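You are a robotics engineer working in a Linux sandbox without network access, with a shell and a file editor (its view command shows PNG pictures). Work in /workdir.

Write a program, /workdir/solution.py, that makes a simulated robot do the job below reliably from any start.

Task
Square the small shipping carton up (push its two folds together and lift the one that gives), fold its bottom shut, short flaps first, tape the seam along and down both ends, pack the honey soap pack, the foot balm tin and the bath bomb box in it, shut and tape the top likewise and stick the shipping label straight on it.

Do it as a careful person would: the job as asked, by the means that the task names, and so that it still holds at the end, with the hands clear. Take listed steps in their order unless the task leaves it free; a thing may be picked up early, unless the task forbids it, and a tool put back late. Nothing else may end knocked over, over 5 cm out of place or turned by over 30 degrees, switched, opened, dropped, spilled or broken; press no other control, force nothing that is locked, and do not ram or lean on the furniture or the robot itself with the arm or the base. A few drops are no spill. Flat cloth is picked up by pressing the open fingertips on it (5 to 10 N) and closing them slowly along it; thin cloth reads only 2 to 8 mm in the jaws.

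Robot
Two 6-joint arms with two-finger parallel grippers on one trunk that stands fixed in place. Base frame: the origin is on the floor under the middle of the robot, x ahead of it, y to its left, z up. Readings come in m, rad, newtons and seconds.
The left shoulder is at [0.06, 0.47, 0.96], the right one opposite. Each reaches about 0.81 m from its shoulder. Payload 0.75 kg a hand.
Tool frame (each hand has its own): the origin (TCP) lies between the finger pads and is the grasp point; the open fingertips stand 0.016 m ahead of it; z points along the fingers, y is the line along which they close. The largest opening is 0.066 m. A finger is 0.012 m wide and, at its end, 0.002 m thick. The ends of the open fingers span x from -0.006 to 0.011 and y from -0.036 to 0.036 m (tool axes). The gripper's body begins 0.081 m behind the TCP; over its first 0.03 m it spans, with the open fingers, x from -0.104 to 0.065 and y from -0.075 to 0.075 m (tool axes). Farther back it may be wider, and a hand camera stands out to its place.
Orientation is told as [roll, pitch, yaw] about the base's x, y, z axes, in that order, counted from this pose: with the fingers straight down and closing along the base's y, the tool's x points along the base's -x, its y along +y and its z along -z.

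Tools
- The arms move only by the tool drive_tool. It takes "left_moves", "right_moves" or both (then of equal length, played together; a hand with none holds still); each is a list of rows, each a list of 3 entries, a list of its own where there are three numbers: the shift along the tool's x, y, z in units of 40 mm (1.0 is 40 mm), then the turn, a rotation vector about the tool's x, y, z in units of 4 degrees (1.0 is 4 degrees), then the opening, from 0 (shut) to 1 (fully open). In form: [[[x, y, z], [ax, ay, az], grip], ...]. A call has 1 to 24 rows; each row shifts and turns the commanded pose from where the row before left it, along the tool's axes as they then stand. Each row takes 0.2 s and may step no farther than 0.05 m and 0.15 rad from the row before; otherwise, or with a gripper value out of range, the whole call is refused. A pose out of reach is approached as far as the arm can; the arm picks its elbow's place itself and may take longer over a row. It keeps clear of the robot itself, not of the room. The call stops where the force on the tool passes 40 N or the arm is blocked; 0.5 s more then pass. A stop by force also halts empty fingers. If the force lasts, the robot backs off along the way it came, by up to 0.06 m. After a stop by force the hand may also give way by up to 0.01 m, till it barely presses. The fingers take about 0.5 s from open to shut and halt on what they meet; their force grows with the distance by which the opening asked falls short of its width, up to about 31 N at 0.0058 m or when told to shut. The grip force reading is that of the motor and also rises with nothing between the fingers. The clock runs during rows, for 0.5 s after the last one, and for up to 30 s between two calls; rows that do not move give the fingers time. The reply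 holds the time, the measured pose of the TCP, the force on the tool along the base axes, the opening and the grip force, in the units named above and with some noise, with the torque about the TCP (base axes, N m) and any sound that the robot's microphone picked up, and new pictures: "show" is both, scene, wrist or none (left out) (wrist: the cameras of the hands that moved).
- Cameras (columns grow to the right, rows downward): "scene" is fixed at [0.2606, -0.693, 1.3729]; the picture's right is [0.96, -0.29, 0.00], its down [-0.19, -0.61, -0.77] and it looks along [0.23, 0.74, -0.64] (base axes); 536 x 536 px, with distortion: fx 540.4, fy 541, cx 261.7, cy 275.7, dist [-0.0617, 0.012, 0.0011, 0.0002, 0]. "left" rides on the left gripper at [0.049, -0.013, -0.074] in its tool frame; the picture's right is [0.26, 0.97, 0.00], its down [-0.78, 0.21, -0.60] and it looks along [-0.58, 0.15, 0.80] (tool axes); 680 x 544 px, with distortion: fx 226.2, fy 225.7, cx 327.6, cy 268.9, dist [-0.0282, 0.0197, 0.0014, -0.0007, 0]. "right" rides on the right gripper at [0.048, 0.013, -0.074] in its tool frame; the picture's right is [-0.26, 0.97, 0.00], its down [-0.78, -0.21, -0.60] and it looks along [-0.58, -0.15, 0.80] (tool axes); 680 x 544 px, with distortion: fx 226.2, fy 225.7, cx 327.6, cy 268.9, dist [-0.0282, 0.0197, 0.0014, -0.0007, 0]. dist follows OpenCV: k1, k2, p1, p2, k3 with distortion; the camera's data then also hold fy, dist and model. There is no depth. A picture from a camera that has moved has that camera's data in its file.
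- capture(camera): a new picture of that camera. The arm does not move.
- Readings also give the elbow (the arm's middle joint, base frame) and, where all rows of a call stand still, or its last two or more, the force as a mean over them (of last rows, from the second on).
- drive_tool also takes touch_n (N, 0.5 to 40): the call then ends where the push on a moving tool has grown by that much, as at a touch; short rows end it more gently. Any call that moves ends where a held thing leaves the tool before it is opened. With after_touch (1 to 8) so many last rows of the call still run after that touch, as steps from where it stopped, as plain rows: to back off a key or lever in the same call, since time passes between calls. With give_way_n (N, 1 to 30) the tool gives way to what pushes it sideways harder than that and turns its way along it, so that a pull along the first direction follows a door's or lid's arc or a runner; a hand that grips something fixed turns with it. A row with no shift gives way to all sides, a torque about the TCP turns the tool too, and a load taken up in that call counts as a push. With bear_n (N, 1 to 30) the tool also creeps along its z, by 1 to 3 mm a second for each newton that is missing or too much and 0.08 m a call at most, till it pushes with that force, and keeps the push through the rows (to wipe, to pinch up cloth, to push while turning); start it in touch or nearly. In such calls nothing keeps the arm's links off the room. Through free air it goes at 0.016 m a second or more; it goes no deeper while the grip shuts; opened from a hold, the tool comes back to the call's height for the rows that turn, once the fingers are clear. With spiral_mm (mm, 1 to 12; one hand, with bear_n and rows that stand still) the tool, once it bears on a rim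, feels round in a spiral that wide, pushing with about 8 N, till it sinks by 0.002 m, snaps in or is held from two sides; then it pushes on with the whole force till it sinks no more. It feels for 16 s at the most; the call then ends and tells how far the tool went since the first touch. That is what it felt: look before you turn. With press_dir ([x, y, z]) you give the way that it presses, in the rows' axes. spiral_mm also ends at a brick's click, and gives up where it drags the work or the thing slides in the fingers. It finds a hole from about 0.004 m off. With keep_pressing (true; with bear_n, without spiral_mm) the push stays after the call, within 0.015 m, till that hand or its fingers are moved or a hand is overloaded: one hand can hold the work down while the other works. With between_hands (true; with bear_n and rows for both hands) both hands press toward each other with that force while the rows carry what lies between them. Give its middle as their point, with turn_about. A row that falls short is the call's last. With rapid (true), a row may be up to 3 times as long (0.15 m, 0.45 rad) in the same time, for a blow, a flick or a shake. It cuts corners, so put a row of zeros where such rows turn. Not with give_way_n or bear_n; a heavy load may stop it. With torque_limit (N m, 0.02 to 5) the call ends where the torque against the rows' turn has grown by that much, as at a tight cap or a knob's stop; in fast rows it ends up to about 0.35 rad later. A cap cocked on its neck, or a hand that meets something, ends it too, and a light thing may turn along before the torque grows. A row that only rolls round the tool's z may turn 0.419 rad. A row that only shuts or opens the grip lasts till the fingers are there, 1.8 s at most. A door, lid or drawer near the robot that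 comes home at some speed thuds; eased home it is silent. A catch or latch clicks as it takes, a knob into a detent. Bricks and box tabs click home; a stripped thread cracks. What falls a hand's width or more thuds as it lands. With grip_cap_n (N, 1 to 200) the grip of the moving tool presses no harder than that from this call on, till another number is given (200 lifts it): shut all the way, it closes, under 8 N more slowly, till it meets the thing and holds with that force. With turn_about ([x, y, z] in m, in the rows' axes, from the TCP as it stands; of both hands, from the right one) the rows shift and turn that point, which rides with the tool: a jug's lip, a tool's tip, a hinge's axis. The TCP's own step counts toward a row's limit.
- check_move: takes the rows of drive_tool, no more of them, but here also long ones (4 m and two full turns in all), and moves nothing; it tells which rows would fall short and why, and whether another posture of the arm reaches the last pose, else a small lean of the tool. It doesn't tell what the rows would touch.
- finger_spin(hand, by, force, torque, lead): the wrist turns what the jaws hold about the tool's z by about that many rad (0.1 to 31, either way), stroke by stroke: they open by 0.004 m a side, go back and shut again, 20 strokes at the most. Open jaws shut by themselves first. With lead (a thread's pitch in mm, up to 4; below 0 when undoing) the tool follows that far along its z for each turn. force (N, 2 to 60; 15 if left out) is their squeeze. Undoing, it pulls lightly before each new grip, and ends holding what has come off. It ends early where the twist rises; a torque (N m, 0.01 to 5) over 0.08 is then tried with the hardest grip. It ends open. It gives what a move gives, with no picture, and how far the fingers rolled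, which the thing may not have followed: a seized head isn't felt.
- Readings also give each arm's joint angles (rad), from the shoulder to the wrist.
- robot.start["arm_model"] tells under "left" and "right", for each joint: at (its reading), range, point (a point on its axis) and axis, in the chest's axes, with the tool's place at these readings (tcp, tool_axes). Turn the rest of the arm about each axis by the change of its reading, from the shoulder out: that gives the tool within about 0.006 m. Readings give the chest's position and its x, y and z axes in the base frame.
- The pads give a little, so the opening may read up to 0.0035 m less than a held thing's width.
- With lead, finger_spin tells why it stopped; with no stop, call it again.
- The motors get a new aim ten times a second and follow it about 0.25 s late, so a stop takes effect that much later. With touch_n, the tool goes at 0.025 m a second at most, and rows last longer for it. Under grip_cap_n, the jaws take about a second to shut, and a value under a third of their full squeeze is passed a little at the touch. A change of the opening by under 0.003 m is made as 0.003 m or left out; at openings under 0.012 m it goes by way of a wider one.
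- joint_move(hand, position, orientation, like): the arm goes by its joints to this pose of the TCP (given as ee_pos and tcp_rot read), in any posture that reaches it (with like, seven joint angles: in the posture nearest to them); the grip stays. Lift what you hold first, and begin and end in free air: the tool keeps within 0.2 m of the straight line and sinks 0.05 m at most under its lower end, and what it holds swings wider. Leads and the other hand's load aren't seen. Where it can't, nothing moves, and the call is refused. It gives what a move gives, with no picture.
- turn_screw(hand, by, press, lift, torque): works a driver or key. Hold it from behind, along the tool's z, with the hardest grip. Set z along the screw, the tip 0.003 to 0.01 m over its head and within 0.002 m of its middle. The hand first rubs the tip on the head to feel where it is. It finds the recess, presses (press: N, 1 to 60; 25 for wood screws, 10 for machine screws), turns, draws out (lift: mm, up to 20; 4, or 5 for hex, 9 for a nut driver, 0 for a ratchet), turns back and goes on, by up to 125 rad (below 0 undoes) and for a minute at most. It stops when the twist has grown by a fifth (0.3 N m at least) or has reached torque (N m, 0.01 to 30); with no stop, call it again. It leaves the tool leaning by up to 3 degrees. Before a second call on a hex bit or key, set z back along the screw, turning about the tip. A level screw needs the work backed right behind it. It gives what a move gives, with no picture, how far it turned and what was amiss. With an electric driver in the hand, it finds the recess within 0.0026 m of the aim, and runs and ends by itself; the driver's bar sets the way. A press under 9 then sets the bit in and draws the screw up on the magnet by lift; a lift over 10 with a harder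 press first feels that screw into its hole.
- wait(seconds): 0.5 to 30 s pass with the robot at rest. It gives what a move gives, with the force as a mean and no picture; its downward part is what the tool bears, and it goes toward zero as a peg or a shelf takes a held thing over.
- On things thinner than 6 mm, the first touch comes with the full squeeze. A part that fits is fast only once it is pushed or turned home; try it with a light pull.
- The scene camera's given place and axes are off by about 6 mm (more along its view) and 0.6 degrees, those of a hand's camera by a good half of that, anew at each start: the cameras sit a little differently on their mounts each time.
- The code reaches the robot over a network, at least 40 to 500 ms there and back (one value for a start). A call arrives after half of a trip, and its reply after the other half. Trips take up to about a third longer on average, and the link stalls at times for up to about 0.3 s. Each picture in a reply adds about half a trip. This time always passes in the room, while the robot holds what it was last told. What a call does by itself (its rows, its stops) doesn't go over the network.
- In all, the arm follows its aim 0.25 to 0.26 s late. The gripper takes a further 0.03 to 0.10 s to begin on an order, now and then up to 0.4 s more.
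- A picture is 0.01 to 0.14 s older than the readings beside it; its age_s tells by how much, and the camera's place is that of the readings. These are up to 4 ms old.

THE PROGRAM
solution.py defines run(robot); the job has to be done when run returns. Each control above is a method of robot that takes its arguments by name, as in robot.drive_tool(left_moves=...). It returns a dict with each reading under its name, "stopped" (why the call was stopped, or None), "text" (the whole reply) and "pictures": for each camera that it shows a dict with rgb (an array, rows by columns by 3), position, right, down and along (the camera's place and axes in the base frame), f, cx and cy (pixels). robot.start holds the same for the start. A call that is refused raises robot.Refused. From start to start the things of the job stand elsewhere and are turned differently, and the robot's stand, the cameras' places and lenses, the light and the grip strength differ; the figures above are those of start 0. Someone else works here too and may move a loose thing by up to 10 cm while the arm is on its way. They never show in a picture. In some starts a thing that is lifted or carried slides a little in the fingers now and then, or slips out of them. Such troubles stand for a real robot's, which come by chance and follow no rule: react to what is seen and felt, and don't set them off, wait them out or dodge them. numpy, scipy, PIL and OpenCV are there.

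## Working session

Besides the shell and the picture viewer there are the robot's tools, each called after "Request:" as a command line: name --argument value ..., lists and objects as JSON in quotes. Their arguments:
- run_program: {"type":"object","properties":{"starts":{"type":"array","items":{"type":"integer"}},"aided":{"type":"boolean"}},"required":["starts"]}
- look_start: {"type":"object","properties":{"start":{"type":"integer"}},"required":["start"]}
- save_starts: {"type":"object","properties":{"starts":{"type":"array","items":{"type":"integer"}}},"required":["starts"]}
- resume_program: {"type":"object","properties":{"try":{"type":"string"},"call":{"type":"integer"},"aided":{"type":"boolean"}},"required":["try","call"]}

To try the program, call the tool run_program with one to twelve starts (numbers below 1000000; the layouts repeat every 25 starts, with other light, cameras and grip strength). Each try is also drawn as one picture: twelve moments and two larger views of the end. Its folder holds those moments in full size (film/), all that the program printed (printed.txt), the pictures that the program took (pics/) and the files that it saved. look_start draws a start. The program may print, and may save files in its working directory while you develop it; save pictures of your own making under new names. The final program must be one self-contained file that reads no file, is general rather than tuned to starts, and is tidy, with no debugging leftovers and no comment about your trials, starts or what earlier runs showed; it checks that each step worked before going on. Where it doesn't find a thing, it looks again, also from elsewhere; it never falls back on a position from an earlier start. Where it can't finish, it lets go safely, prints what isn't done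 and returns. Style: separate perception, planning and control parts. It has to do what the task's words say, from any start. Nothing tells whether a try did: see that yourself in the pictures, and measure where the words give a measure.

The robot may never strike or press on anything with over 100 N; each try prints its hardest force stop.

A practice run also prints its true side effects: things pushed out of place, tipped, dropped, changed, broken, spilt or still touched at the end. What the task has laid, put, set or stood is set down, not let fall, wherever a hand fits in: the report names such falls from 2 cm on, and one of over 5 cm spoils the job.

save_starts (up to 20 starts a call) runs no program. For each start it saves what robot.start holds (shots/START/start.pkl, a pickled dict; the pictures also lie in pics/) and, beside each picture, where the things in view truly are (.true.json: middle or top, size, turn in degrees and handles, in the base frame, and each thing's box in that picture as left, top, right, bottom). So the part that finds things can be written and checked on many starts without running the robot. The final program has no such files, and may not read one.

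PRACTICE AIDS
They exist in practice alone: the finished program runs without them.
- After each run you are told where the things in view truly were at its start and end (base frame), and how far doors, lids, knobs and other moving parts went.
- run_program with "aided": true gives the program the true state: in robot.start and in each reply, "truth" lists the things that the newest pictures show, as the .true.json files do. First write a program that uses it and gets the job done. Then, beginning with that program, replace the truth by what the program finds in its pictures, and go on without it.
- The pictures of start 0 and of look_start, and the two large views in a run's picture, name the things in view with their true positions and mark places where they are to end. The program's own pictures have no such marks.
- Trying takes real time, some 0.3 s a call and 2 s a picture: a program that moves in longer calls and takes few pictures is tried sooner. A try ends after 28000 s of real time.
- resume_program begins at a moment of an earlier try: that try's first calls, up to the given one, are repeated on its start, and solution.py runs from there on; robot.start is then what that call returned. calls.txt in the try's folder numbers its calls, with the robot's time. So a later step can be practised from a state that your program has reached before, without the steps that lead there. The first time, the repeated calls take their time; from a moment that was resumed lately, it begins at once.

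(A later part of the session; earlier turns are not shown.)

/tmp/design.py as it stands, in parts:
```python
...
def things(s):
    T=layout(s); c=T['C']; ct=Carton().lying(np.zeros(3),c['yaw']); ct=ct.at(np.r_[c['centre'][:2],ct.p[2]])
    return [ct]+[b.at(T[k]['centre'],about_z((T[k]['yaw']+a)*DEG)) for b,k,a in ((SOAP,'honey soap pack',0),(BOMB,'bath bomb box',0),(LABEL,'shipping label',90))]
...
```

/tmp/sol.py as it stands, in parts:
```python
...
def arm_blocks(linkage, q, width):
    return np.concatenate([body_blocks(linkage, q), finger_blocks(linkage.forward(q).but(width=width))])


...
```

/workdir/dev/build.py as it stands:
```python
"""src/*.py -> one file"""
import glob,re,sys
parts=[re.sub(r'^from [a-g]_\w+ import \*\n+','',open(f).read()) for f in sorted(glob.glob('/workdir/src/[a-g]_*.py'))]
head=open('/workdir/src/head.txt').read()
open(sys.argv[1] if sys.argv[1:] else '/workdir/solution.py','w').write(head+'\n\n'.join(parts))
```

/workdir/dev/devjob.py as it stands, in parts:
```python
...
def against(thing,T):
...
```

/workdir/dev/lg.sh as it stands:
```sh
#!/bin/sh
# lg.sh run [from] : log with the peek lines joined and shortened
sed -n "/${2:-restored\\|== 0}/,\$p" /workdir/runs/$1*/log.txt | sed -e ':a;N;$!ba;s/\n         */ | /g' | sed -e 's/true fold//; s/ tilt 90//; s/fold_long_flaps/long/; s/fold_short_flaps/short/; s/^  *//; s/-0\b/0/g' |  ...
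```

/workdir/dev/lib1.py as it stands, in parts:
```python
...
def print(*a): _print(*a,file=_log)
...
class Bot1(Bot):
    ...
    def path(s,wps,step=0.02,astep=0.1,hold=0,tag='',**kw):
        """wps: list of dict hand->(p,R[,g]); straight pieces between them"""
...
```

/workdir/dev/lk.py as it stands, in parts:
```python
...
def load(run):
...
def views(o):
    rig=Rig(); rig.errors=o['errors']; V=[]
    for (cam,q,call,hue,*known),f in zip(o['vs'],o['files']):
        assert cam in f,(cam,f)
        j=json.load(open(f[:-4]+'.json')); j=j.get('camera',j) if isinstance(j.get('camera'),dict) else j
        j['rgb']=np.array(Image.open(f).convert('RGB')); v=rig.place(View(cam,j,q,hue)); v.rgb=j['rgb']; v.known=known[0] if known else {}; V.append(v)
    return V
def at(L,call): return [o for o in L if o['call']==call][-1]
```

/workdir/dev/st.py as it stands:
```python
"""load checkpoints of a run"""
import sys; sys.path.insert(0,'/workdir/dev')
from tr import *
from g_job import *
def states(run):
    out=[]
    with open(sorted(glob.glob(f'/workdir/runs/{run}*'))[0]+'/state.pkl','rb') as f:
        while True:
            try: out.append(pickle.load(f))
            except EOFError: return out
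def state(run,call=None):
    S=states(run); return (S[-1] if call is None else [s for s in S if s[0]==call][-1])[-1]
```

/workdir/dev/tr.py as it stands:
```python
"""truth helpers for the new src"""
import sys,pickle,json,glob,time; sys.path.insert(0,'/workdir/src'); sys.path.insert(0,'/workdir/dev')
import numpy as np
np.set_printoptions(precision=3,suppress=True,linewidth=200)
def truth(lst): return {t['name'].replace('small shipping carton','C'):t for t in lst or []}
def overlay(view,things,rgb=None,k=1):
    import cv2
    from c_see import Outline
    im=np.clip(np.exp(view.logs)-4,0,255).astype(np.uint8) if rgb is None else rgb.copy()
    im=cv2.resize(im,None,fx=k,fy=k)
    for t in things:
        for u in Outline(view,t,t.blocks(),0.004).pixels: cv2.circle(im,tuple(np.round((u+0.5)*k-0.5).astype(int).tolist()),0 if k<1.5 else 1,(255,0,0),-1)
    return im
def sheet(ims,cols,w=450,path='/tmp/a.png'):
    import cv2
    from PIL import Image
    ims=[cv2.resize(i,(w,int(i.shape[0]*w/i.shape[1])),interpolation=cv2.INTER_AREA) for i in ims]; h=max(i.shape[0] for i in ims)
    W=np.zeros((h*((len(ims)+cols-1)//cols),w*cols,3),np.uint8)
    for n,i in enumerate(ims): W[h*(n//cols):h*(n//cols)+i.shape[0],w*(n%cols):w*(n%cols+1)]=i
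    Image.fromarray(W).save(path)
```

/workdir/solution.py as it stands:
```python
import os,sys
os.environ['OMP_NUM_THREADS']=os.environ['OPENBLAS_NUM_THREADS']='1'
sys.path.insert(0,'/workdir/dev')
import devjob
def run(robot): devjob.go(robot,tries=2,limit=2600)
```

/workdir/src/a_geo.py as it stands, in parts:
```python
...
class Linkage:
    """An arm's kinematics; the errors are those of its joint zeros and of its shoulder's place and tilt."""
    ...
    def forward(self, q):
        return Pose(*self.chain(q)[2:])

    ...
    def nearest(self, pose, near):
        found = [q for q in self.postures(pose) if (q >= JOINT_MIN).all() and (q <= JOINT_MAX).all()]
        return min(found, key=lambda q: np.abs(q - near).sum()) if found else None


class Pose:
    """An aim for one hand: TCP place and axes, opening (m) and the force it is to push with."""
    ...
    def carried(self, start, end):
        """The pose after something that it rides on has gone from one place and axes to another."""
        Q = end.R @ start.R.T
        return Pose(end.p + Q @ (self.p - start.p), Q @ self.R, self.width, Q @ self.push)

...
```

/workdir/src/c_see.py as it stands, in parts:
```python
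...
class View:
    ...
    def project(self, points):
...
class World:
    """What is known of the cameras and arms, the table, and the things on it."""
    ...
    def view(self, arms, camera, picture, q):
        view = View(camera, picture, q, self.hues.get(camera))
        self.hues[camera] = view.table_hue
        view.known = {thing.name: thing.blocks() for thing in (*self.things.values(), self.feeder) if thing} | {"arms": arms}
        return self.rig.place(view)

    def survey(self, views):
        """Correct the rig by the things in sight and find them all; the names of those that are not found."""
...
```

```bash
cd /workdir && cat > dev/sv.py <<'EOF'
"""offline survey on the pictures of runs: sv.py 069 [starts]"""
import sys,os,warnings; warnings.filterwarnings('ignore'); sys.path.insert(0,'/workdir/dev')
from tr import *
from g_job import *
from PIL import Image
def pic(f):
    j=json.load(open(f[:-4]+'.json')); j['rgb']=np.array(Image.open(f).convert('RGB')); return j
def cam(j):
    u,_,v=np.linalg.svd(np.array([j['right'],j['down'],j['along']]).T); return Pose(j['position'],u@v)
def survey_views(d,w):
    n=int(d.split('start')[1].strip('/')); S=pickle.load(open(f'/workdir/shots/{n%25}/start.pkl','rb'))
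    files=sorted(glob.glob(d+'/pics/*.png'))[3:22]; V=[]; k={h:0 for h in HANDS}
    for f in files:
        c=f[:-4].split('_')[-1]; j=pic(f); q=None; qs={h:REST for h in HANDS}
        if c in HANDS:
            L=Linkage(c); mount=cam(S['pictures'][c]).carried(L.forward(np.delete(S[c+'_joint angles'],2)),ORIGIN)
            q=qs[c]=L.nearest(ORIGIN.carried(mount,cam(j)),[REST,*SURVEY][k[c]]); k[c]+=1
        V.append(w.view(np.concatenate([arm_blocks(Linkage(h),qs[h],OPEN) for h in HANDS]),c,j,q)); V[-1].rgb=j['rgb']
    return V,n
def true_things(n):
    T={}
    for f in glob.glob(f'/workdir/shots/{n%25}/pics/*.true.json'):
        t=json.load(open(f)); T.update(truth(t['things'] if isinstance(t,dict) else t))
    return T
def one(d):
    os.chdir('/tmp'); from devjob import against,mm
    w=World(); V,n=survey_views(d,w); t0=time.time(); missing=w.survey(V); T=true_things(n)
    print(n,missing,f'{time.time()-t0:.0f}s',' | '.join(against(t,T).split(' true')[0].split(' tilt')[0] for t in w.things.values()),'leaflet',None if missing else mm(w.leaflet.p[:2]),flush=True)
    pickle.dump(w,open(f'/tmp/sv{n}.pkl','wb'))
if __name__=='__main__':
    import multiprocessing as mp
    mp.Pool(2).map(one,[d for d in sorted(glob.glob(f'/workdir/runs/{sys.argv[1]}_*')) if not sys.argv[2:] or d.split('start')[1] in sys.argv[2:]],1)
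EOF
export OMP_NUM_THREADS=1; python3 dev/sv.py 069 2>&1 | tail -12 | cut -c1-420
```

```text
0 [] 16s carton [475 -143 747] az-96.3 [1 2 0 1 1] err[-6 -1 1]~2 | label [619 242 815] -8 err[-6 -1 0] yaw -98.0 | honey soa [415 128 754] 0 err[-7 -0 0] yaw -180.0 | bath bomb [508 258 761] 9 err[-6 -0 0] yaw 99.0 | foot balm [587 110 755] 10 err[-6 -1 -1] yaw -70.0 | tape gun [587 -475 768] -11 leaflet [766 -63]
1 [] 18s carton [463 -300 747] az-106.9 [1 2 -0 1 1] err[9 -1 -0]~2 | bath bomb [370 75 761] 10 err[7 -0 0] yaw 100.0 | honey soa [486 145 754] 16 err[7 1 0] yaw -164.0 | label [591 75 816] 0 err[6 -0 1] yaw -90.0 | foot balm [456 7 755] -0 err[7 -0 -1] yaw 46.0 | tape gun [490 -603 768] 5 leaflet [807 -270]
2 [] 12s carton [445 -222 747] az-90.2 [1 1 -0 -0 1] err[0 -2 1]~1 | honey soa [461 181 754] 15 err[-0 -0 0] yaw 15.0 | bath bomb [329 103 761] -59 err[-0 -0 0] yaw 121.0 | label [584 124 815] -0 err[-1 -1 0] yaw -90.0 | foot balm [426 85 755] -2 err[-0 -1 -1] yaw -16.0 | tape gun [479 -554 769] 5 leaflet [799 -221]
4 [] 13s carton [451 -253 747] az-83.4 [1 0 -0 0 -0] err[1 -6 1]~2 | honey soa [439 196 754] 27 err[5 -5 0] yaw 27.0 | bath bomb [454 14 761] 31 err[2 -5 0] yaw -149.0 | label [564 103 815] -12 err[3 -6 0] yaw -102.0 | foot balm [612 -64 755] 5 err[2 -6 -1] yaw 176.0 | tape gun [552 -601 769] 4 err[-2 -5 -0] yaw 5.0 leaflet [826 -399]
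5 [] 12s carton [395 -324 746] az-110.0 [1 1 -1 -0 1] err[4 -0 -0]~2 | honey soa [488 -77 754] -1 err[4 1 0] yaw -1.0 | bath bomb [361 -31 761] 17 err[4 1 0] yaw 17.0 | label [575 48 815] -17 err[3 1 0] yaw -107.0 | foot balm [422 123 755] 2 err[4 1 -1] yaw -98.0 | tape gun [458 -631 769] -1 leaflet [738 -422]
7 [] 13s carton [401 -315 747] az-84.3 [2 1 -1 -0 1] err[1 -4 1]~1 | honey soa [352 -14 754] -72 err[2 -3 -0] yaw -73.0 | bath bomb [455 37 761] 22 err[2 -3 0] yaw 22.0 | label [569 89 815] 2 err[1 -3 0] yaw -87.0 | foot balm [444 136 755] -2 err[2 -2 -1] yaw -98.0 | tape gun [503 -565 770] -12 err[2 -5 1] yaw -12.0 leaflet [806 -225]
8 [] 12s carton [432 -294 748] az-98.5 [1 1 -1 0 1] err[7 1 1]~2 | honey soa [465 150 754] -63 err[5 4 -0] yaw 117.0 | bath bomb [342 3 761] 30 err[5 3 0] yaw -60.0 | label [583 118 815] 3 err[3 3 0] yaw -87.0 | foot balm [532 -21 755] -0 err[4 3 -1] yaw -78.0 | tape gun [623 -617 769] 4 err[10 1 -0] yaw 4.0 leaflet [773 -260]
9 [] 15s carton [489 -235 746] az-111.6 [0 3 -0 1 2] err[6 -2 -1]~2 | bath bomb [569 241 761] -34 err[4 -2 0] yaw 146.0 | label [600 79 815] 22 err[4 -2 0] yaw -68.0 | honey soa [465 248 754] -63 err[6 -2 0] yaw 117.0 | foot balm [484 38 755] 6 err[5 -1 -1] yaw -75.0 | tape gun [569 -519 767] -4 leaflet [816 -197]
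```

Request:
run_program --starts '[0,1,4,5,7,9]' --aided true

```text
start 0: the program ran to its end; ended at 767 s after 577 calls; force stops 0; side effects: gift gun is still touched; picture: runs/070_start0/film.png
truly, at the start (base frame, m): small shipping carton middle [0.489, -0.068, 0.742], turned -96.0 degrees; honey soap pack middle [0.422, 0.128, 0.754], turned -180.0 degrees; small shipping carton inside top [0.445, -0.063, 0.818], turned -96.0 degrees; foot balm tin middle [0.593, 0.111, 0.756], turned -70.0 degrees; bath bomb box middle [0.514, 0.258, 0.761], turned 99.0 degrees; shipping label middle [0.625, 0.243, 0.815], turned -98.0 degrees; small shipping carton front bottom flap middle [0.401, -0.058, 0.742], turned to 0.0 degrees (shut 90.0, open 0.0); small shipping carton back bottom flap middle [0.385, -0.207, 0.751], turned to 0.0 degrees (shut 90.0, open 0.0); small shipping carton left bottom flap middle [0.409, -0.024, 0.748], turned to 0.0 degrees (shut 90.0, open 0.0); label feeder middle [0.651, 0.239, 0.777], turned -98.0 degrees; small shipping carton right bottom flap middle [0.385, -0.243, 0.744], turned to -0.0 degrees (shut 90.0, open 0.0); small shipping carton left wall middle [0.493, -0.033, 0.748], turned to 2.0 degrees (shut 90.0, open 0.0); small shipping carton back wall middle [0.474, -0.217, 0.751], turned to 178.0 degrees (shut 90.0, open 0.0); small shipping carton right wall middle [0.47, -0.252, 0.744], turned to 2.0 degrees (shut 90.0, open 0.0); small shipping carton left top flap middle [0.578, -0.042, 0.748], turned to 0.0 degrees (shut 90.0, open 0.0); small shipping carton front top flap middle [0.578, -0.077, 0.742], turned to 0.0 degrees (shut 90.0, open 0.0)
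truly, at the end (base frame, m): small shipping carton middle [0.413, -0.107, 0.866], turned -38.0 degrees; honey soap pack middle [0.552, 0.351, 0.754], turned -148.0 degrees; foot balm tin middle [0.401, 0.425, 0.756], turned 62.0 degrees; bath bomb box middle [0.498, 0.426, 0.761], turned 84.0 degrees; shipping label middle [0.625, 0.243, 0.815], turned -98.0 degrees; blue tape gun middle [0.594, -0.482, 0.994], turned -18.0 degrees; small shipping carton right wall middle [0.547, -0.113, 0.866], turned to 92.0 degrees (shut 90.0, open 0.0); small shipping carton right bottom flap middle [0.516, -0.091, 0.909], turned to 96.0 degrees (shut 90.0, open 0.0); small shipping carton front bottom flap middle [0.432, -0.082, 0.94], turned to 53.4 degrees (shut 90.0, open 0.0); small shipping carton right top flap middle [0.547, -0.113, 0.782], turned to -0.0 degrees (shut 90.0, open 0.0)
truly, parts that move: small shipping carton front bottom flap turns from 90 (shut) to 0 (open) degrees: 0 at the start, -0.4 to 90.4 on the way, 53.4 at the end; small shipping carton back bottom flap turns from 90 (shut) to 0 (open) degrees: 0 at the start, -0.1 to 90.5 on the way, 53.1 at the end; small shipping carton left bottom flap turns from 90 (shut) to 0 (open) degrees: 0 at the start, -1.9 to 158.4 on the way, 94.5 at the end; small shipping carton right bottom flap turns from 90 (shut) to 0 (open) degrees: -0 at the start, -1.2 to 161.3 on the way, 96 at the end; small shipping carton left wall turns from 90 (shut) to 0 (open) degrees: 2 at the start, 2 to 135 on the way, 92 at the end; small shipping carton back wall turns from 90 (shut) to 0 (open) degrees: 178 at the start, 45 to 178 on the way, 88 at the end; small shipping carton right wall turns from 90 (shut) to 0 (open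) degrees: 2 at the start, 2 to 135 on the way, 92 at the end; small shipping carton left top flap turns from 90 (shut) to 0 (open) degrees: 0 at the start, 0 to 0 on the way, 0 at the end
gave up at tape the seam of the bottom

start 1: the program ran to its end; ended at 1528 s after 818 calls; force stops 0; side effects: none; picture: runs/070_start1/film.png
truly, at the start (base frame, m): honey soap pack middle [0.479, 0.144, 0.754], turned -164.0 degrees; small shipping carton inside top [0.433, -0.214, 0.818], turned -107.0 degrees; foot balm tin middle [0.449, 0.007, 0.756], turned 46.0 degrees; bath bomb box middle [0.363, 0.075, 0.761], turned 100.0 degrees; shipping label middle [0.585, 0.075, 0.815], turned -90.0 degrees; small shipping carton left bottom flap middle [0.405, -0.169, 0.748], turned to 0.0 degrees (shut 90.0, open 0.0); small shipping carton front bottom flap middle [0.391, -0.202, 0.742], turned to 0.0 degrees (shut 90.0, open 0.0); small shipping carton back bottom flap middle [0.347, -0.345, 0.751], turned to 0.0 degrees (shut 90.0, open 0.0); small shipping carton left wall middle [0.486, -0.194, 0.748], turned to 2.0 degrees (shut 90.0, open 0.0); small shipping carton right bottom flap middle [0.341, -0.38, 0.744], turned to -0.0 degrees (shut 90.0, open 0.0); small shipping carton back wall middle [0.432, -0.371, 0.751], turned to 178.0 degrees (shut 90.0, open 0.0); small shipping carton right wall middle [0.422, -0.405, 0.744], turned to 2.0 degrees (shut 90.0, open 0.0); small shipping carton left top flap middle [0.568, -0.219, 0.748], turned to 0.0 degrees (shut 90.0, open 0.0); small shipping carton front top flap middle [0.561, -0.253, 0.742], turned to 0.0 degrees (shut 90.0, open 0.0); small shipping carton back top flap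 middle [0.517, -0.397, 0.751], turned to 0.0 degrees (shut 90.0, open 0.0); label feeder middle [0.611, 0.075, 0.777], turned -90.0 degrees
truly, at the end (base frame, m): small shipping carton middle [0.586, -0.162, 0.742], turned -100.0 degrees; honey soap pack middle [0.488, 0.402, 0.754], turned 171.0 degrees; foot balm tin middle [0.387, 0.401, 0.756], turned 31.0 degrees; bath bomb box middle [0.59, 0.402, 0.761], turned 83.0 degrees; shipping label middle [0.585, 0.075, 0.815], turned -90.0 degrees; blue tape gun middle [0.483, -0.606, 0.769], turned 4.0 degrees; small shipping carton right wall middle [0.567, -0.275, 0.819], turned to 87.4 degrees (shut 90.0, open 0.0); small shipping carton right bottom flap middle [0.531, -0.231, 0.82], turned to 95.3 degrees (shut 90.0, open 0.0); small shipping carton back bottom flap middle [0.513, -0.156, 0.865], turned to 52.7 degrees (shut 90.0, open 0.0); small shipping carton back wall middle [0.585, -0.168, 0.895], turned to 92.6 degrees (shut 90.0, open 0.0)
truly, parts that move: small shipping carton left bottom flap turns from 90 (shut) to 0 (open) degrees: 0 at the start, 0 to 158.7 on the way, 94.8 at the end; small shipping carton front bottom flap turns from 90 (shut) to 0 (open) degrees: 0 at the start, -0.8 to 91.2 on the way, 52.4 at the end; small shipping carton back bottom flap turns from 90 (shut) to 0 (open) degrees: 0 at the start, 0 to 91.3 on the way, 52.7 at the end; small shipping carton left wall turns from 90 (shut) to 0 (open) degrees: 2 at the start, 2 to 135 on the way, 87.4 at the end; small shipping carton right bottom flap turns from 90 (shut) to 0 (open) degrees: -0 at the start, -1.5 to 162.4 on the way, 95.3 at the end; small shipping carton back wall turns from 90 (shut) to 0 (open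) degrees: 178 at the start, 45 to 178 on the way, 92.6 at the end; small shipping carton right wall turns from 90 (shut) to 0 (open) degrees: 2 at the start, 2 to 135 on the way, 87.4 at the end; small shipping carton left top flap turns from 90 (shut) to 0 (open) degrees: 0 at the start, -1.5 to 0.1 on the way, -0.3 at the end
gave up at turn the carton over

start 4: the program ran to its end; ended at 804 s after 629 calls; force stops 0; side effects: gift gun is still touched; picture: runs/070_start4/film.png
truly, at the start (base frame, m): small shipping carton middle [0.441, -0.173, 0.742], turned -83.0 degrees; honey soap pack middle [0.434, 0.201, 0.754], turned 27.0 degrees; small shipping carton inside top [0.397, -0.179, 0.818], turned -83.0 degrees; foot balm tin middle [0.61, -0.058, 0.756], turned 176.0 degrees; bath bomb box middle [0.452, 0.019, 0.761], turned -149.0 degrees; shipping label middle [0.561, 0.109, 0.815], turned -102.0 degrees; small shipping carton back wall middle [0.46, -0.322, 0.751], turned to 178.0 degrees (shut 90.0, open 0.0); small shipping carton back bottom flap middle [0.372, -0.333, 0.751], turned to 0.0 degrees (shut 90.0, open 0.0); small shipping carton left bottom flap middle [0.353, -0.149, 0.748], turned to 0.0 degrees (shut 90.0, open 0.0); small shipping carton left wall middle [0.437, -0.138, 0.748], turned to 2.0 degrees (shut 90.0, open 0.0); small shipping carton back top flap middle [0.548, -0.311, 0.751], turned to 0.0 degrees (shut 90.0, open 0.0); label feeder middle [0.587, 0.104, 0.777], turned -102.0 degrees; small shipping carton front bottom flap middle [0.353, -0.184, 0.742], turned to 0.0 degrees (shut 90.0, open 0.0); small shipping carton left top flap middle [0.521, -0.128, 0.748], turned to 0.0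 degrees (shut 90.0, open 0.0); small shipping carton front top flap middle [0.529, -0.162, 0.742], turned to 0.0 degrees (shut 90.0, open 0.0); blue tape gun middle [0.554, -0.596, 0.769], turned 5.0 degrees
truly, at the end (base frame, m): small shipping carton middle [0.411, -0.114, 0.866], turned -37.0 degrees; honey soap pack middle [0.49, 0.379, 0.754], turned -12.0 degrees; small shipping carton inside top [0.458, -0.053, 0.911], turned -37.0 degrees; foot balm tin middle [0.587, 0.381, 0.756], turned -169.0 degrees; bath bomb box middle [0.391, 0.379, 0.761], turned -105.0 degrees; shipping label middle [0.561, 0.109, 0.815], turned -102.0 degrees; blue tape gun middle [0.554, -0.595, 0.991], turned 4.0 degrees
truly, parts that move: small shipping carton back wall turns from 90 (shut) to 0 (open) degrees: 178 at the start, 45 to 178 on the way, 87.8 at the end; small shipping carton back bottom flap turns from 90 (shut) to 0 (open) degrees: 0 at the start, 0 to 90.5 on the way, 52.9 at the end; small shipping carton left bottom flap turns from 90 (shut) to 0 (open) degrees: 0 at the start, -0.5 to 160 on the way, 95.2 at the end; small shipping carton left wall turns from 90 (shut) to 0 (open) degrees: 2 at the start, 2 to 135 on the way, 92.2 at the end; small shipping carton back top flap turns from 90 (shut) to 0 (open) degrees: 0 at the start, -0.4 to 2 on the way, 0.2 at the end; small shipping carton front bottom flap turns from 90 (shut) to 0 (open) degrees: 0 at the start, 0 to 90.5 on the way, 53.4 at the end; small shipping carton left top flap turns from 90 (shut) to 0 (open) degrees: 0 at the start, 0 to 0 on the way, 0 at the end; small shipping carton front top flap turns from 90 (shut) to 0 (open) degrees: 0 at the start, -1 to 5.5 on the way,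 1.6 at the end
gave up at tape the seam of the bottom

start 5: the program ran to its end; ended at 967 s after 639 calls; force stops 0; side effects: gift gun is still touched; picture: runs/070_start5/film.png
truly, at the start (base frame, m): small shipping carton middle [0.416, -0.253, 0.742], turned -110.0 degrees; honey soap pack middle [0.484, -0.078, 0.754], turned -1.0 degrees; small shipping carton inside top [0.374, -0.238, 0.818], turned -110.0 degrees; foot balm tin middle [0.418, 0.122, 0.756], turned -98.0 degrees; bath bomb box middle [0.357, -0.032, 0.761], turned 17.0 degrees; shipping label middle [0.572, 0.047, 0.815], turned -107.0 degrees; small shipping carton back top flap middle [0.449, -0.424, 0.751], turned to 0.0 degrees (shut 90.0, open 0.0); small shipping carton back wall middle [0.365, -0.394, 0.751], turned to 178.0 degrees (shut 90.0, open 0.0); small shipping carton front top flap middle [0.5, -0.283, 0.742], turned to 0.0 degrees (shut 90.0, open 0.0); small shipping carton left top flap middle [0.508, -0.249, 0.748], turned to 0.0 degrees (shut 90.0, open 0.0); small shipping carton left wall middle [0.428, -0.22, 0.748], turned to 2.0 degrees (shut 90.0, open 0.0); small shipping carton back bottom flap middle [0.281, -0.364, 0.751], turned to 0.0 degrees (shut 90.0, open 0.0); small shipping carton left bottom flap middle [0.348, -0.191, 0.748], turned to 0.0 degrees (shut 90.0, open 0.0); label feeder middle [0.597, 0.04, 0.777], turned -107.0 degrees; small shipping carton front bottom flap middle [0.332, -0.223, 0.742], turned to 0.0 degrees (shut 90.0, open 0.0); leaflet middle [0.758, -0.426, 0.873], turned -97.0 degrees
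truly, at the end (base frame, m): small shipping carton middle [0.325, -0.161, 0.866], turned -44.0 degrees; honey soap pack middle [0.393, 0.325, 0.754], turned 21.0 degrees; small shipping carton inside top [0.378, -0.105, 0.911], turned -44.0 degrees; foot balm tin middle [0.491, 0.349, 0.756], turned -84.0 degrees; bath bomb box middle [0.593, 0.35, 0.761], turned -12.0 degrees; shipping label middle [0.572, 0.047, 0.815], turned -107.0 degrees; blue tape gun middle [0.445, -0.168, 1.07], turned 85.0 degrees; small shipping carton right bottom flap middle [0.429, -0.156, 0.909], turned to 96.6 degrees (shut 90.0, open 0.0); small shipping carton back bottom flap middle [0.401, -0.075, 0.917], turned to 90.5 degrees (shut 90.0, open 0.0); small shipping carton front bottom flap middle [0.351, -0.133, 0.917], turned to 90.6 degrees (shut 90.0, open 0.0); small shipping carton right wall middle [0.457, -0.181, 0.866], turned to 91.6 degrees (shut 90.0, open 0.0); small shipping carton left bottom flap middle [0.324, -0.052, 0.909], turned to 95.6 degrees (shut 90.0, open 0.0); small shipping carton back wall middle [0.428, -0.047, 0.866], turned to 88.4 degrees (shut 90.0, open 0.0); small shipping carton left wall middle [0.295, -0.027, 0.866], turned to 91.6 degrees (shut 90.0, open 0.0); small shipping carton right top flap middle [0.457, -0.181, 0.782], turned to -0.0 degrees (shut 90.0, open 0.0); small shipping carton left top flap middle [0.295, -0.027, 0.782], turned to 0.0 degrees (shut 90.0, open 0.0)
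truly, parts that move: small shipping carton back top flap turns from 90 (shut) to 0 (open) degrees: 0 at the start, -0.2 to 1.5 on the way, 1.3 at the end; small shipping carton back wall turns from 90 (shut) to 0 (open) degrees: 178 at the start, 45.1 to 178 on the way, 88.4 at the end; small shipping carton front top flap turns from 90 (shut) to 0 (open) degrees: 0 at the start, -0.5 to 5.7 on the way, 0.6 at the end; small shipping carton left top flap turns from 90 (shut) to 0 (open) degrees: 0 at the start, 0 to 0 on the way, 0 at the end; small shipping carton left wall turns from 90 (shut) to 0 (open) degrees: 2 at the start, 2 to 134.9 on the way, 91.6 at the end; small shipping carton back bottom flap turns from 90 (shut) to 0 (open) degrees: 0 at the start, -0.3 to 90.6 on the way, 90.5 at the end; small shipping carton left bottom flap turns from 90 (shut) to 0 (open) degrees: 0 at the start, -0.2 to 159.1 on the way, 95.6 at the end; small shipping carton front bottom flap turns from 90 (shut) to 0 (open) degrees: 0 at the start, 0 to 90.6 on the way, 90.6 at the end
gave up at tape the seam of the bottom

start 7: the program ran to its end; ended at 783 s after 589 calls; force stops 0; side effects: gift gun is still touched; picture: runs/070_start7/film.png
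truly, at the start (base frame, m): small shipping carton middle [0.393, -0.236, 0.742], turned -84.0 degrees; honey soap pack middle [0.35, -0.011, 0.754], turned -73.0 degrees; small shipping carton inside top [0.348, -0.241, 0.818], turned -84.0 degrees; foot balm tin middle [0.442, 0.138, 0.756], turned -98.0 degrees; bath bomb box middle [0.453, 0.04, 0.761], turned 22.0 degrees; shipping label middle [0.568, 0.092, 0.815], turned -87.0 degrees; small shipping carton left wall middle [0.389, -0.201, 0.748], turned to 2.0 degrees (shut 90.0, open 0.0); small shipping carton left bottom flap middle [0.305, -0.21, 0.748], turned to 0.0 degrees (shut 90.0, open 0.0); small shipping carton front bottom flap middle [0.304, -0.245, 0.742], turned to 0.0 degrees (shut 90.0, open 0.0); small shipping carton left top flap middle [0.474, -0.193, 0.748], turned to 0.0 degrees (shut 90.0, open 0.0); small shipping carton back wall middle [0.408, -0.385, 0.751], turned to 178.0 degrees (shut 90.0, open 0.0); small shipping carton front top flap middle [0.481, -0.227, 0.742], turned to 0.0 degrees (shut 90.0, open 0.0); small shipping carton back bottom flap middle [0.319, -0.394, 0.751], turned to 0.0 degrees (shut 90.0, open 0.0); small shipping carton back top flap middle [0.496, -0.376, 0.751], turned to 0.0 degrees (shut 90.0, open 0.0); label feeder middle [0.594, 0.093, 0.777], turned -87.0 degrees; blue tape gun middle [0.501, -0.56, 0.769], turned -12.0 degrees
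truly, at the end (base frame, m): small shipping carton middle [0.379, -0.138, 0.866], turned -40.0 degrees; honey soap pack middle [0.567, 0.354, 0.754], turned -148.0 degrees; small shipping carton inside top [0.429, -0.08, 0.911], turned -40.0 degrees; foot balm tin middle [0.491, 0.404, 0.756], turned -102.0 degrees; shipping label middle [0.568, 0.092, 0.815], turned -87.0 degrees; blue tape gun middle [0.501, -0.559, 0.769], turned -9.0 degrees; small shipping carton left bottom flap middle [0.372, -0.029, 0.91], turned to 94.8 degrees (shut 90.0, open 0.0); small shipping carton back bottom flap middle [0.455, -0.041, 0.94], turned to 53.1 degrees (shut 90.0, open 0.0); small shipping carton front bottom flap middle [0.399, -0.115, 0.94], turned to 53.3 degrees (shut 90.0, open 0.0); small shipping carton left wall middle [0.342, -0.006, 0.866], turned to 92.0 degrees (shut 90.0, open 0.0); small shipping carton back wall middle [0.475, -0.018, 0.866], turned to 88.0 degrees (shut 90.0, open 0.0); small shipping carton right bottom flap middle [0.483, -0.127, 0.909], turned to 96.4 degrees (shut 90.0, open 0.0); small shipping carton left top flap middle [0.342, -0.006, 0.782], turned to 0.0 degrees (shut 90.0, open 0.0); small shipping carton right wall middle [0.512, -0.15, 0.866], turned to 92.0 degrees (shut 90.0, open 0.0); small shipping carton back top flap middle [0.475, -0.018, 0.778], turned to 0.4 degrees (shut 90.0, open 0.0); small shipping carton front top flap middle [0.38, -0.138, 0.778], turned to 1.4 degrees (shut 90.0, open 0.0)
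truly, parts that move: small shipping carton left wall turns from 90 (shut) to 0 (open) degrees: 2 at the start, 2 to 135 on the way, 92 at the end; small shipping carton left bottom flap turns from 90 (shut) to 0 (open) degrees: 0 at the start, 0 to 158.7 on the way, 94.8 at the end; small shipping carton front bottom flap turns from 90 (shut) to 0 (open) degrees: 0 at the start, 0 to 90.4 on the way, 53.3 at the end; small shipping carton left top flap turns from 90 (shut) to 0 (open) degrees: 0 at the start, 0 to 0 on the way, 0 at the end; small shipping carton back wall turns from 90 (shut) to 0 (open) degrees: 178 at the start, 45 to 178 on the way, 88 at the end; small shipping carton front top flap turns from 90 (shut) to 0 (open) degrees: 0 at the start, -0.6 to 5.5 on the way, 1.4 at the end; small shipping carton back bottom flap turns from 90 (shut) to 0 (open) degrees: 0 at the start, -0.6 to 90.5 on the way, 53.1 at the end; small shipping carton back top flap turns from 90 (shut) to 0 (open) degrees: 0 at the start, -0.3 to 1.6 on the way, 0.4 at the end
gave up at tape the seam of the bottom

start 9: the program ran to its end; ended at 667 s after 474 calls; force stops 0; side effects: none; picture: runs/070_start9/film.png
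truly, at the start (base frame, m): small shipping carton middle [0.511, -0.163, 0.742], turned -112.0 degrees; honey soap pack middle [0.459, 0.25, 0.754], turned 117.0 degrees; small shipping carton inside top [0.47, -0.147, 0.818], turned -112.0 degrees; foot balm tin middle [0.479, 0.039, 0.756], turned -75.0 degrees; bath bomb box middle [0.565, 0.243, 0.761], turned 146.0 degrees; shipping label middle [0.596, 0.081, 0.815], turned -68.0 degrees; small shipping carton back bottom flap middle [0.373, -0.27, 0.751], turned to 0.0 degrees (shut 90.0, open 0.0); small shipping carton front bottom flap middle [0.428, -0.13, 0.742], turned to 0.0 degrees (shut 90.0, open 0.0); small shipping carton left bottom flap middle [0.445, -0.099, 0.748], turned to 0.0 degrees (shut 90.0, open 0.0); small shipping carton back wall middle [0.456, -0.302, 0.751], turned to 178.0 degrees (shut 90.0, open 0.0); small shipping carton left wall middle [0.524, -0.131, 0.748], turned to 2.0 degrees (shut 90.0, open 0.0); small shipping carton back top flap middle [0.538, -0.335, 0.751], turned to 0.0 degrees (shut 90.0, open 0.0); short divider middle [0.525, 0.92, 0.762], turned -90.0 degrees; small shipping carton front top flap middle [0.594, -0.196, 0.742], turned to 0.0 degrees (shut 90.0, open 0.0); small shipping carton left top flap middle [0.603, -0.162, 0.748], turned to 0.0 degrees (shut 90.0, open 0.0); bamboo wall panel middle [0.525, 1.0, 0.773], turned -90.0 degrees
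truly, at the end (base frame, m): small shipping carton middle [0.393, -0.018, 0.742], turned -96.0 degrees; honey soap pack middle [0.494, 0.428, 0.754], turned 175.0 degrees; foot balm tin middle [0.591, 0.4, 0.756], turned -86.0 degrees; bath bomb box middle [0.436, 0.354, 0.761], turned 163.0 degrees; shipping label middle [0.596, 0.081, 0.815], turned -68.0 degrees; small shipping carton back bottom flap middle [0.302, -0.03, 0.894], turned to 0.0 degrees (shut 90.0, open 0.0); small shipping carton back wall middle [0.391, -0.04, 0.894], turned to 98.3 degrees (shut 90.0, open 0.0); small shipping carton left bottom flap middle [0.32, 0.092, 0.818], turned to 0.0 degrees (shut 90.0, open 0.0); small shipping carton right bottom flap middle [0.295, -0.131, 0.817], turned to -0.0 degrees (shut 90.0, open 0.0); small shipping carton right wall middle [0.379, -0.14, 0.818], turned to 81.7 degrees (shut 90.0, open 0.0); small shipping carton back top flap middle [0.479, -0.05, 0.894], turned to 0.0 degrees (shut 90.0, open 0.0); small shipping carton front bottom flap middle [0.305, -0.008, 0.743], turned to 1.2 degrees (shut 90.0, open 0.0); small shipping carton left wall middle [0.404, 0.082, 0.818], turned to 81.7 degrees (shut 90.0, open 0.0); small shipping carton right top flap middle [0.464, -0.15, 0.817], turned to -0.0 degrees (shut 90.0, open 0.0); small shipping carton left top flap middle [0.489, 0.072, 0.818], turned to -0.0 degrees (shut 90.0, open 0.0); label feeder middle [0.62, 0.091, 0.777], turned -68.0 degrees
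truly, parts that move: small shipping carton back bottom flap turns from 90 (shut) to 0 (open) degrees: 0 at the start, 0 to 0 on the way, 0 at the end; small shipping carton front bottom flap turns from 90 (shut) to 0 (open) degrees: 0 at the start, 0 to 1.2 on the way, 1.2 at the end; small shipping carton left bottom flap turns from 90 (shut) to 0 (open) degrees: 0 at the start, 0 to 0 on the way, 0 at the end; small shipping carton back wall turns from 90 (shut) to 0 (open) degrees: 178 at the start, 45 to 178 on the way, 98.3 at the end; small shipping carton left wall turns from 90 (shut) to 0 (open) degrees: 2 at the start, 2 to 135 on the way, 81.7 at the end; small shipping carton back top flap turns from 90 (shut) to 0 (open) degrees: 0 at the start, 0 to 0 on the way, 0 at the end; small shipping carton front top flap turns from 90 (shut) to 0 (open) degrees: 0 at the start, 0 to 0 on the way, 0 at the end; small shipping carton left top flap turns from 90 (shut) to 0 (open) degrees: 0 at the start, 0 to 0 on the way, -0 at the end
gave up at stand it up
```

```bash
cd /workdir; for n in 0 4 7; do echo "--- $n"; sh dev/lg.sh 070_start$n "== 6" 230 | head -14; done
```

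```text
--- 0
== 6 tape the seam of the bottom #495 t646 cpu60
confirm #501 t653 tape gun [586 -475 768] -11 err[-7 -2 -1] yaw -11.0 tilt 0 agree 0.71 0s
ready for fetch_gun #504 right room 12 
fetch_gun:135 #505 R[531 -483 761] lag[-1 0 0] a0.1 w46.2 F[0 1 0]
fetch_gun:136 #506 R[530 -483 761] lag[0 0 1] a0.1 w22.8 F[1 0 6]
fetch_gun:139 #507 R[527 -483 837] lag[3 1 4] a0.7 w21.9 F[1 -1 -6]
fetch_gun:141 #508 R[528 -483 1023] lag[2 0 -1] a0.3 w21.6 F[0 0 -5]
!! FAILED a move was refused: it found no way there; nothing moved swing:200 < travel:47 < begin:120 < sight_gun:159 < tape:188 #509
let_go:167 #510 L[317 449 1085] lag[1 0 0] a0.3 w66.0 F[1 -1 1]
free_hands:284 #511 L[311 449 1145] lag[1 -1 0] a0.2 w66.0 F[-1 2 -1]
free_hands:284 #512 R[528 -483 1083] lag[0 0 1] a0.1 w21.6 F[-4 1 -6]
return_gun:148 #514 R[531 -483 890] lag[-1 0 1] a0.1 w21.6 F[1 0 -3]
return_gun:150 #515 R[532 -483 766] lag[-2 1 -1] a0.4 w21.9 F[0 1 0]
let_go:167 #516 R[531 -484 765] lag[-1 1 1] a0.6 w49.8 F[1 0 0]
--- 4
== 6 tape the seam of the bottom #582 t739 cpu71
confirm #590 t748 tape gun [552 -601 769] 4 err[-2 -5 0] yaw 5.0 tilt 0 agree 0.91 0s
ready for fetch_gun #592 right room 12 
fetch_gun:135 #593 R[500 -623 762] lag[0 -1 0] a0.4 w45.7 F[0 0 2]
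fetch_gun:136 #594 R[499 -624 760] lag[1 0 2] a0.2 w22.0 F[1 0 5]
fetch_gun:139 #595 R[499 -624 839] lag[1 0 3] a0.3 w22.0 F[1 1 -6]
fetch_gun:141 #596 R[500 -624 1023] lag[0 0 -2] a0.4 w22.0 F[0 0 -4]
!! FAILED a move was refused: it found no way there; nothing moved swing:200 < travel:47 < begin:120 < sight_gun:159 < tape:188 #597
let_go:167 #598 L[326 440 1088] lag[1 0 0] a0.3 w65.9 F[1 -1 2]
free_hands:284 #599 L[321 441 1145] lag[0 1 2] a0.6 w65.9 F[-1 0 -2]
free_hands:284 #600 R[499 -625 1086] lag[0 0 0] a0.1 w22.0 F[-3 1 -6]
return_gun:148 #604 R[503 -624 897] lag[-3 0 -5] a1.0 w22.0 F[-2 0 0]
return_gun:150 #605 R[501 -623 767] lag[-2 0 -1] a0.3 w22.0 F[-2 -1 1]
let_go:167 #606 R[500 -623 764] lag[0 0 2] a0.3 w49.7 F[0 0 0]
--- 7
== 6 tape the seam of the bottom #555 t742 cpu74
confirm #563 t752 tape gun [502 -564 770] -12 err[1 -4 1] yaw -12.0 tilt 0 agree 0.81 0s
ready for fetch_gun #566 right room 12 
fetch_gun:135 #567 R[446 -570 763] lag[0 -1 0] a0.4 w45.8 F[0 0 1]
fetch_gun:136 #568 R[446 -572 762] lag[0 0 1] a0.4 w24.0 F[1 0 5]
!! FAILED the right hand does not hold what it should check_grip:164 < fetch_gun:137 < tape:187 #568
let_go:167 #569 L[369 7 1058] lag[1 1 -7] a0.6 w66.0 F[0 -1 0]
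free_hands:284 #570 L[361 20 1115] lag[-1 0 -2] a0.2 w66.0 F[1 1 0]
let_go:167 #571 R[445 -571 762] lag[0 0 1] a0.4 w44.0 F[1 0 0]
free_hands:284 #572 R[447 -571 822] lag[-2 0 0] a0.3 w44.0 F[-1 0 -2]
locate #580 t771 carton [429 -81 864] az-40.4 [92 51 53 94 98] err[2 -3 -2]~1  92.0 [53 53 96 95] [1 0 0 0] yaw -40.0 agree 0.95 1s
confirm #586 t778 tape gun [502 -563 770] -10 err[1 -4 1] yaw -10.0 tilt 0 agree 0.74 0s
ready for fetch_gun #587 right room 12 
fetch_gun:135 #588 R[446 -572 763] lag[0 0 0] a0.4 w46.0 F[1 0 2]
```

```bash
cd /workdir && for n in 5; do echo "--- $n"; sh dev/lg.sh 070_start$n "== 6" 200 | grep -v "fetch_gun:\|let_go\|free_hands" | head -40; done; echo --- 9;  sh dev/lg.sh 070_start9 "== 2" 170 | grep "==\|FAILED\|ready\|locate" | head -30
```

```text
--- 5
== 6 tape the seam of the bottom #505 t757 cpu56
confirm #513 t768 tape gun [458 -630 769] -1 err[6 1 0] yaw -1.0 tilt 0 agree 0.77 0s
ready for fetch_gun #516 right room 12 
gun_in_view #530 t794 tape gun [509 -268 1112] 92 err[-1 -4 0] yaw 82.0 tilt 98 agree 0.44 0s
confirm #538 t803 carton [381 -108 864] az-43.2 [92 51 54 94 94] err[3 1 -2]~1  91.9 [53 53 97 95] [? 1 ? 0] yaw -43.0 agree 0.91 0s
ready for tape #541 left room 12 
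tape:190 #542 L[327 -59 939] lag[0 2 -8] a1.2 w31.1 F[-1 -1 8]
press [0 0 3] #544 L[328 -59 935] lag[-1 2 -1] a0.4 w31.3 F[0 -1 14]
locate #548 t817 carton [382 -108 864] az-43.5 [92 90 90 90 90] err[4 0 -2]~1  91.6 [90 90 97 95] [? 2 0 0] yaw -43.0 agree 0.92 1s
set_roller:167 #549 R[537 -235 1048] lag[1 0 0] a0.5 w21.6 F[-1 -1 -2]
press [-19 18 0] #554 R[518 -214 1050] lag[1 -3 -1] a2.0 w22.4 F[6 -2 -3]
roller in hand [145 20 131] | [4 0 -2]~1  91.6 [90 90 97 95] [? ? 0 0] yaw -43.0 tape gun [528 -243 991] 136 err[9 -12 0] yaw 115.0 tilt 92
heard rip, rip #556 roller[122 -1 -5]
roll_end:180 #556 R[514 -211 1103] lag[5 -7 1] a2.3 w22.7 F[3 -2 -6]
heard rip, rip #557 roller[114 1 -13]
heard rip #558 roller[114 2 0]
roll_end:180 #558 R[509 -205 1107] lag[10 -12 -4] a2.9 w23.0 F[4 -2 -5]
heard rip #559 roller[106 -3 18]
set_roller:167 #559 R[491 -193 1129] lag[2 1 -2] a0.4 w21.6 F[2 1 -3]
press [0 0 0] #560 R[492 -194 1128] lag[1 2 -1] a0.4 w21.6 F[2 0 2]
roller in hand [149 20 135] | [4 0 -2]~1  91.6 [90 90 97 95] [? ? 0 0] yaw -43.0 tape gun [503 -226 1066] 140 err[11 -12 -2] yaw 154.0 tilt 89
heard rip, rip #562 roller[57 -1 14]
tape:196 #562 R[444 -149 1131] lag[-1 3 -2] a0.8 w21.6 F[1 1 5]
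tape:198 #563 L[311 -41 1010] lag[-2 1 0] a0.2 w65.9 F[2 -3 0]
!! FAILED a move was refused: it found no way there; nothing moved swing:200 < travel:47 < begin:120 < tape:200 #564
heard snap #568 roller[184 -93 156]
return_gun:148 #572 R[406 -651 896] lag[-2 3 -5] a1.2 w21.6 F[-1 0 0]
return_gun:150 #573 R[405 -651 767] lag[0 3 -1] a0.6 w21.9 F[0 0 0]
return_gun:153 #575 R[401 -648 872] lag[3 0 0] a0.3 w49.7 F[-1 -1 -1]
locate #583 t880 carton [379 -105 864] az-43.5 [91 90 90 90 90] err[4 0 -2]~0  91.6 [90 90 97 96] [1 ? 0 0] yaw -44.0 agree 0.91 0s
confirm #589 t888 tape gun [463 -636 769] -2 err[6 1 0] yaw -2.0 tilt 0 agree 0.77 0s
ready for fetch_gun #590 right room 12 
gun_in_view #603 t911 tape gun [508 -270 1111] 136 err[3 -1 -6] yaw 122.0 tilt 91 agree 0.50 0s
confirm #611 t920 carton [380 -105 864] az-43.9 [91 90 90 90 90] err[4 0 -2]~1  91.6 [90 90 97 96] [? 1 0 0] yaw -44.0 agree 0.88 0s
ready for tape #613 left room 12 
tape:190 #614 L[327 -55 941] lag[1 0 -9] a0.6 w28.9 F[0 -1 0]
press [0 0 1] #616 L[326 -54 933] lag[2 -1 0] a0.6 w28.9 F[-2 4 13]
locate #620 t932 carton [380 -105 865] az-43.8 [92 90 90 90 90] err[4 0 -1]~1  91.6 [90 90 97 96] [? ? 0 0] yaw -44.0 agree 0.89 0s
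set_roller:167 #621 R[534 -239 1054] lag[1 0 1] a0.4 w21.6 F[0 0 -4]
press [-18 17 0] #626 R[516 -218 1056] lag[1 -4 -2] a2.1 w22.4 F[7 -3 -4]
--- 9
== 2 square the carton up #139 t196 cpu22
ready for bring #146 right room 9 to [395 -110 746] -90
locate #160 t237 carton [401 -119 746] az-99.4 [1 2 0 1 2] err[5 -2 -1]~2  2.0 [0 0 ? 0] [0 0 ? 0] yaw -99.0 tilt 0 agree 0.99 1s
ready for bring #167 right room 12 to [395 -110 746] -90
locate #179 t257 carton [395 -115 745] az-98.2 [1 2 0 1 2] err[5 -2 -1]~2  2.0 [0 0 ? 0] [0 0 ? 0] yaw -98.0 tilt 0 agree 0.99 1s
ready for bring #190 right room 12 to [395 -110 746] -90
locate #203 t284 carton [395 -114 745] az-98.0 [0 1 -1 1 2] err[5 -2 -1]~2  2.0 [0 0 ? 0] [0 0 ? 0] yaw -98.0 tilt 0 agree 0.99 1s
ready for bring #212 right room 12 to [395 -110 746] -90
locate #225 t310 carton [395 -112 745] az-97.8 [0 1 -1 1 2] err[5 -2 -1]~2  2.0 [0 0 ? 0] [0 0 ? 0] yaw -98.0 tilt 0 agree 0.99 1s
ready for bring #236 right room 12 to [395 -110 745] -90
locate #249 t337 carton [394 -113 745] az-97.8 [0 1 -1 1 2] err[6 -1 -1]~2  2.0 [0 0 ? 0] [0 0 ? 0] yaw -98.0 tilt 0 agree 0.99 1s
ready for bring #260 right room 12 to [395 -110 745] -90
locate #273 t365 carton [393 -113 745] az-97.4 [0 1 -1 1 2] err[5 -1 -1]~2  2.0 [0 0 ? 0] [0 0 ? 0] yaw -97.0 tilt 0 agree 0.99 1s
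ready for bring #285 right room 12 to [395 -110 745] -90
locate #298 t393 carton [391 -113 745] az-97.1 [1 1 -1 1 2] err[5 -2 -1]~2  2.0 [0 0 ? 0] [0 0 ? 0] yaw -97.0 tilt 0 agree 0.99 1s
!! FAILED the carton cannot be brought into reach bring:247 < square_up:24 #298
locate #309 t406 carton [391 -113 745] az-97.2 [0 1 -1 1 2] err[5 -2 -1]~2  2.0 [0 0 ? 0] [0 0 ? 0] yaw -97.0 tilt 0 agree 0.99 1s
ready for bring #321 right room 12 to [390 -110 745] -90
locate #334 t458 carton [389 -112 745] az-96.4 [0 2 -1 1 2] err[5 -2 -1]~2  2.0 [0 0 ? 0] [0 0 ? 0] yaw -96.0 tilt 0 agree 0.99 1s
ready for bring #344 right room 12 to [390 -110 745] -90
locate #357 t484 carton [388 -112 745] az-96.1 [0 2 -1 1 2] err[5 -2 -2]~2  2.0 [0 0 ? 0] [0 0 ? 0] yaw -96.0 tilt 0 agree 0.99 1s
ready for bring #369 right room 12 to [390 -110 745] -90
locate #382 t512 carton [388 -110 745] az-95.8 [0 2 -1 1 2] err[5 -2 -2]~2  2.0 [0 0 ? 0] [0 0 ? 0] yaw -96.0 tilt 0 agree 0.99 1s
ready for open_out #400 right room 12 
locate #415 t557 carton [388 -100 766] az-96.4 [17 2 -1 1 2] err[5 -1 -1]~2  18.2 [0 0 0 0] [0 0 0 0] yaw -96.0 tilt 0 agree 0.97 2s
ready for bend #432 right room 12 
locate #449 t610 carton [397 -31 818] az-96.3 [82 3 -1 1 2] err[5 -2 0]~1  81.7 [1 0 0 0] [? 0 0 0] yaw -96.0 tilt 0 agree 0.93 2s
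== 3 stand it up #449 t610 cpu90
!! FAILED a move was refused: it found no way there; nothing moved swing:200 < travel:47 < begin:120 < ready:143 < ready:102 < bring:243 < stand_up:68 #458
locate #471 t647 carton [397 -33 818] az-96.4 [80 3 0 1 1] err[5 -4 0]~2  81.7 [1 0 0 0] [? 0 0 0] yaw -96.0 tilt 0 agree 0.90 1s
```

```bash
cd /workdir && export OMP_NUM_THREADS=1 && cat > /tmp/k3.py <<'EOF'
import sys; sys.path.insert(0,'/workdir/dev')
from lk import *
L=load(sys.argv[1]); ims=[]
for call in map(int,sys.argv[2:]):
    o=at(L,call); c=o['result']
    for v in views(o):
        u=v.project(c.middle+0.03*Z).astype(int); r=int(0.17*v.focal[0]/np.linalg.norm(v.position-c.middle))
        im=cv2.copyMakeBorder(v.rgb,400,400,400,400,cv2.BORDER_CONSTANT); ims.append(im[u[1]+400-r:u[1]+400+r,u[0]+400-r:u[0]+400+r])
sheet(ims,3,400)
EOF
python3 /tmp/k3.py 070_start5 583; sh dev/lg.sh 070_start5 "#626" 150 | grep "heard\|FAILED\|roller in" | head -12
```

```text
roller in hand [165 16 118] | [4 0 -1]~1  91.6 [90 90 97 96] [? ? 0 0] yaw -44.0 tape gun [525 -241 992] 136 err[10 -7 -6] yaw 121.0 tilt 92
heard rip, rip #628 roller[125 0 -5]
heard rip, rip #629 roller[119 0 -13]
heard rip #631 roller[105 -1 16]
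roller in hand [164 16 117] | [4 0 -1]~1  91.6 [90 90 97 96] [? ? 0 0] yaw -44.0 tape gun [498 -221 1065] 143 err[10 -10 -1] yaw 110.0 tilt 93
heard rip #635 roller[55 1 13]
!! FAILED a move was refused: it found no way there; nothing moved swing:200 < travel:47 < begin:120 < tape:200 #637
```

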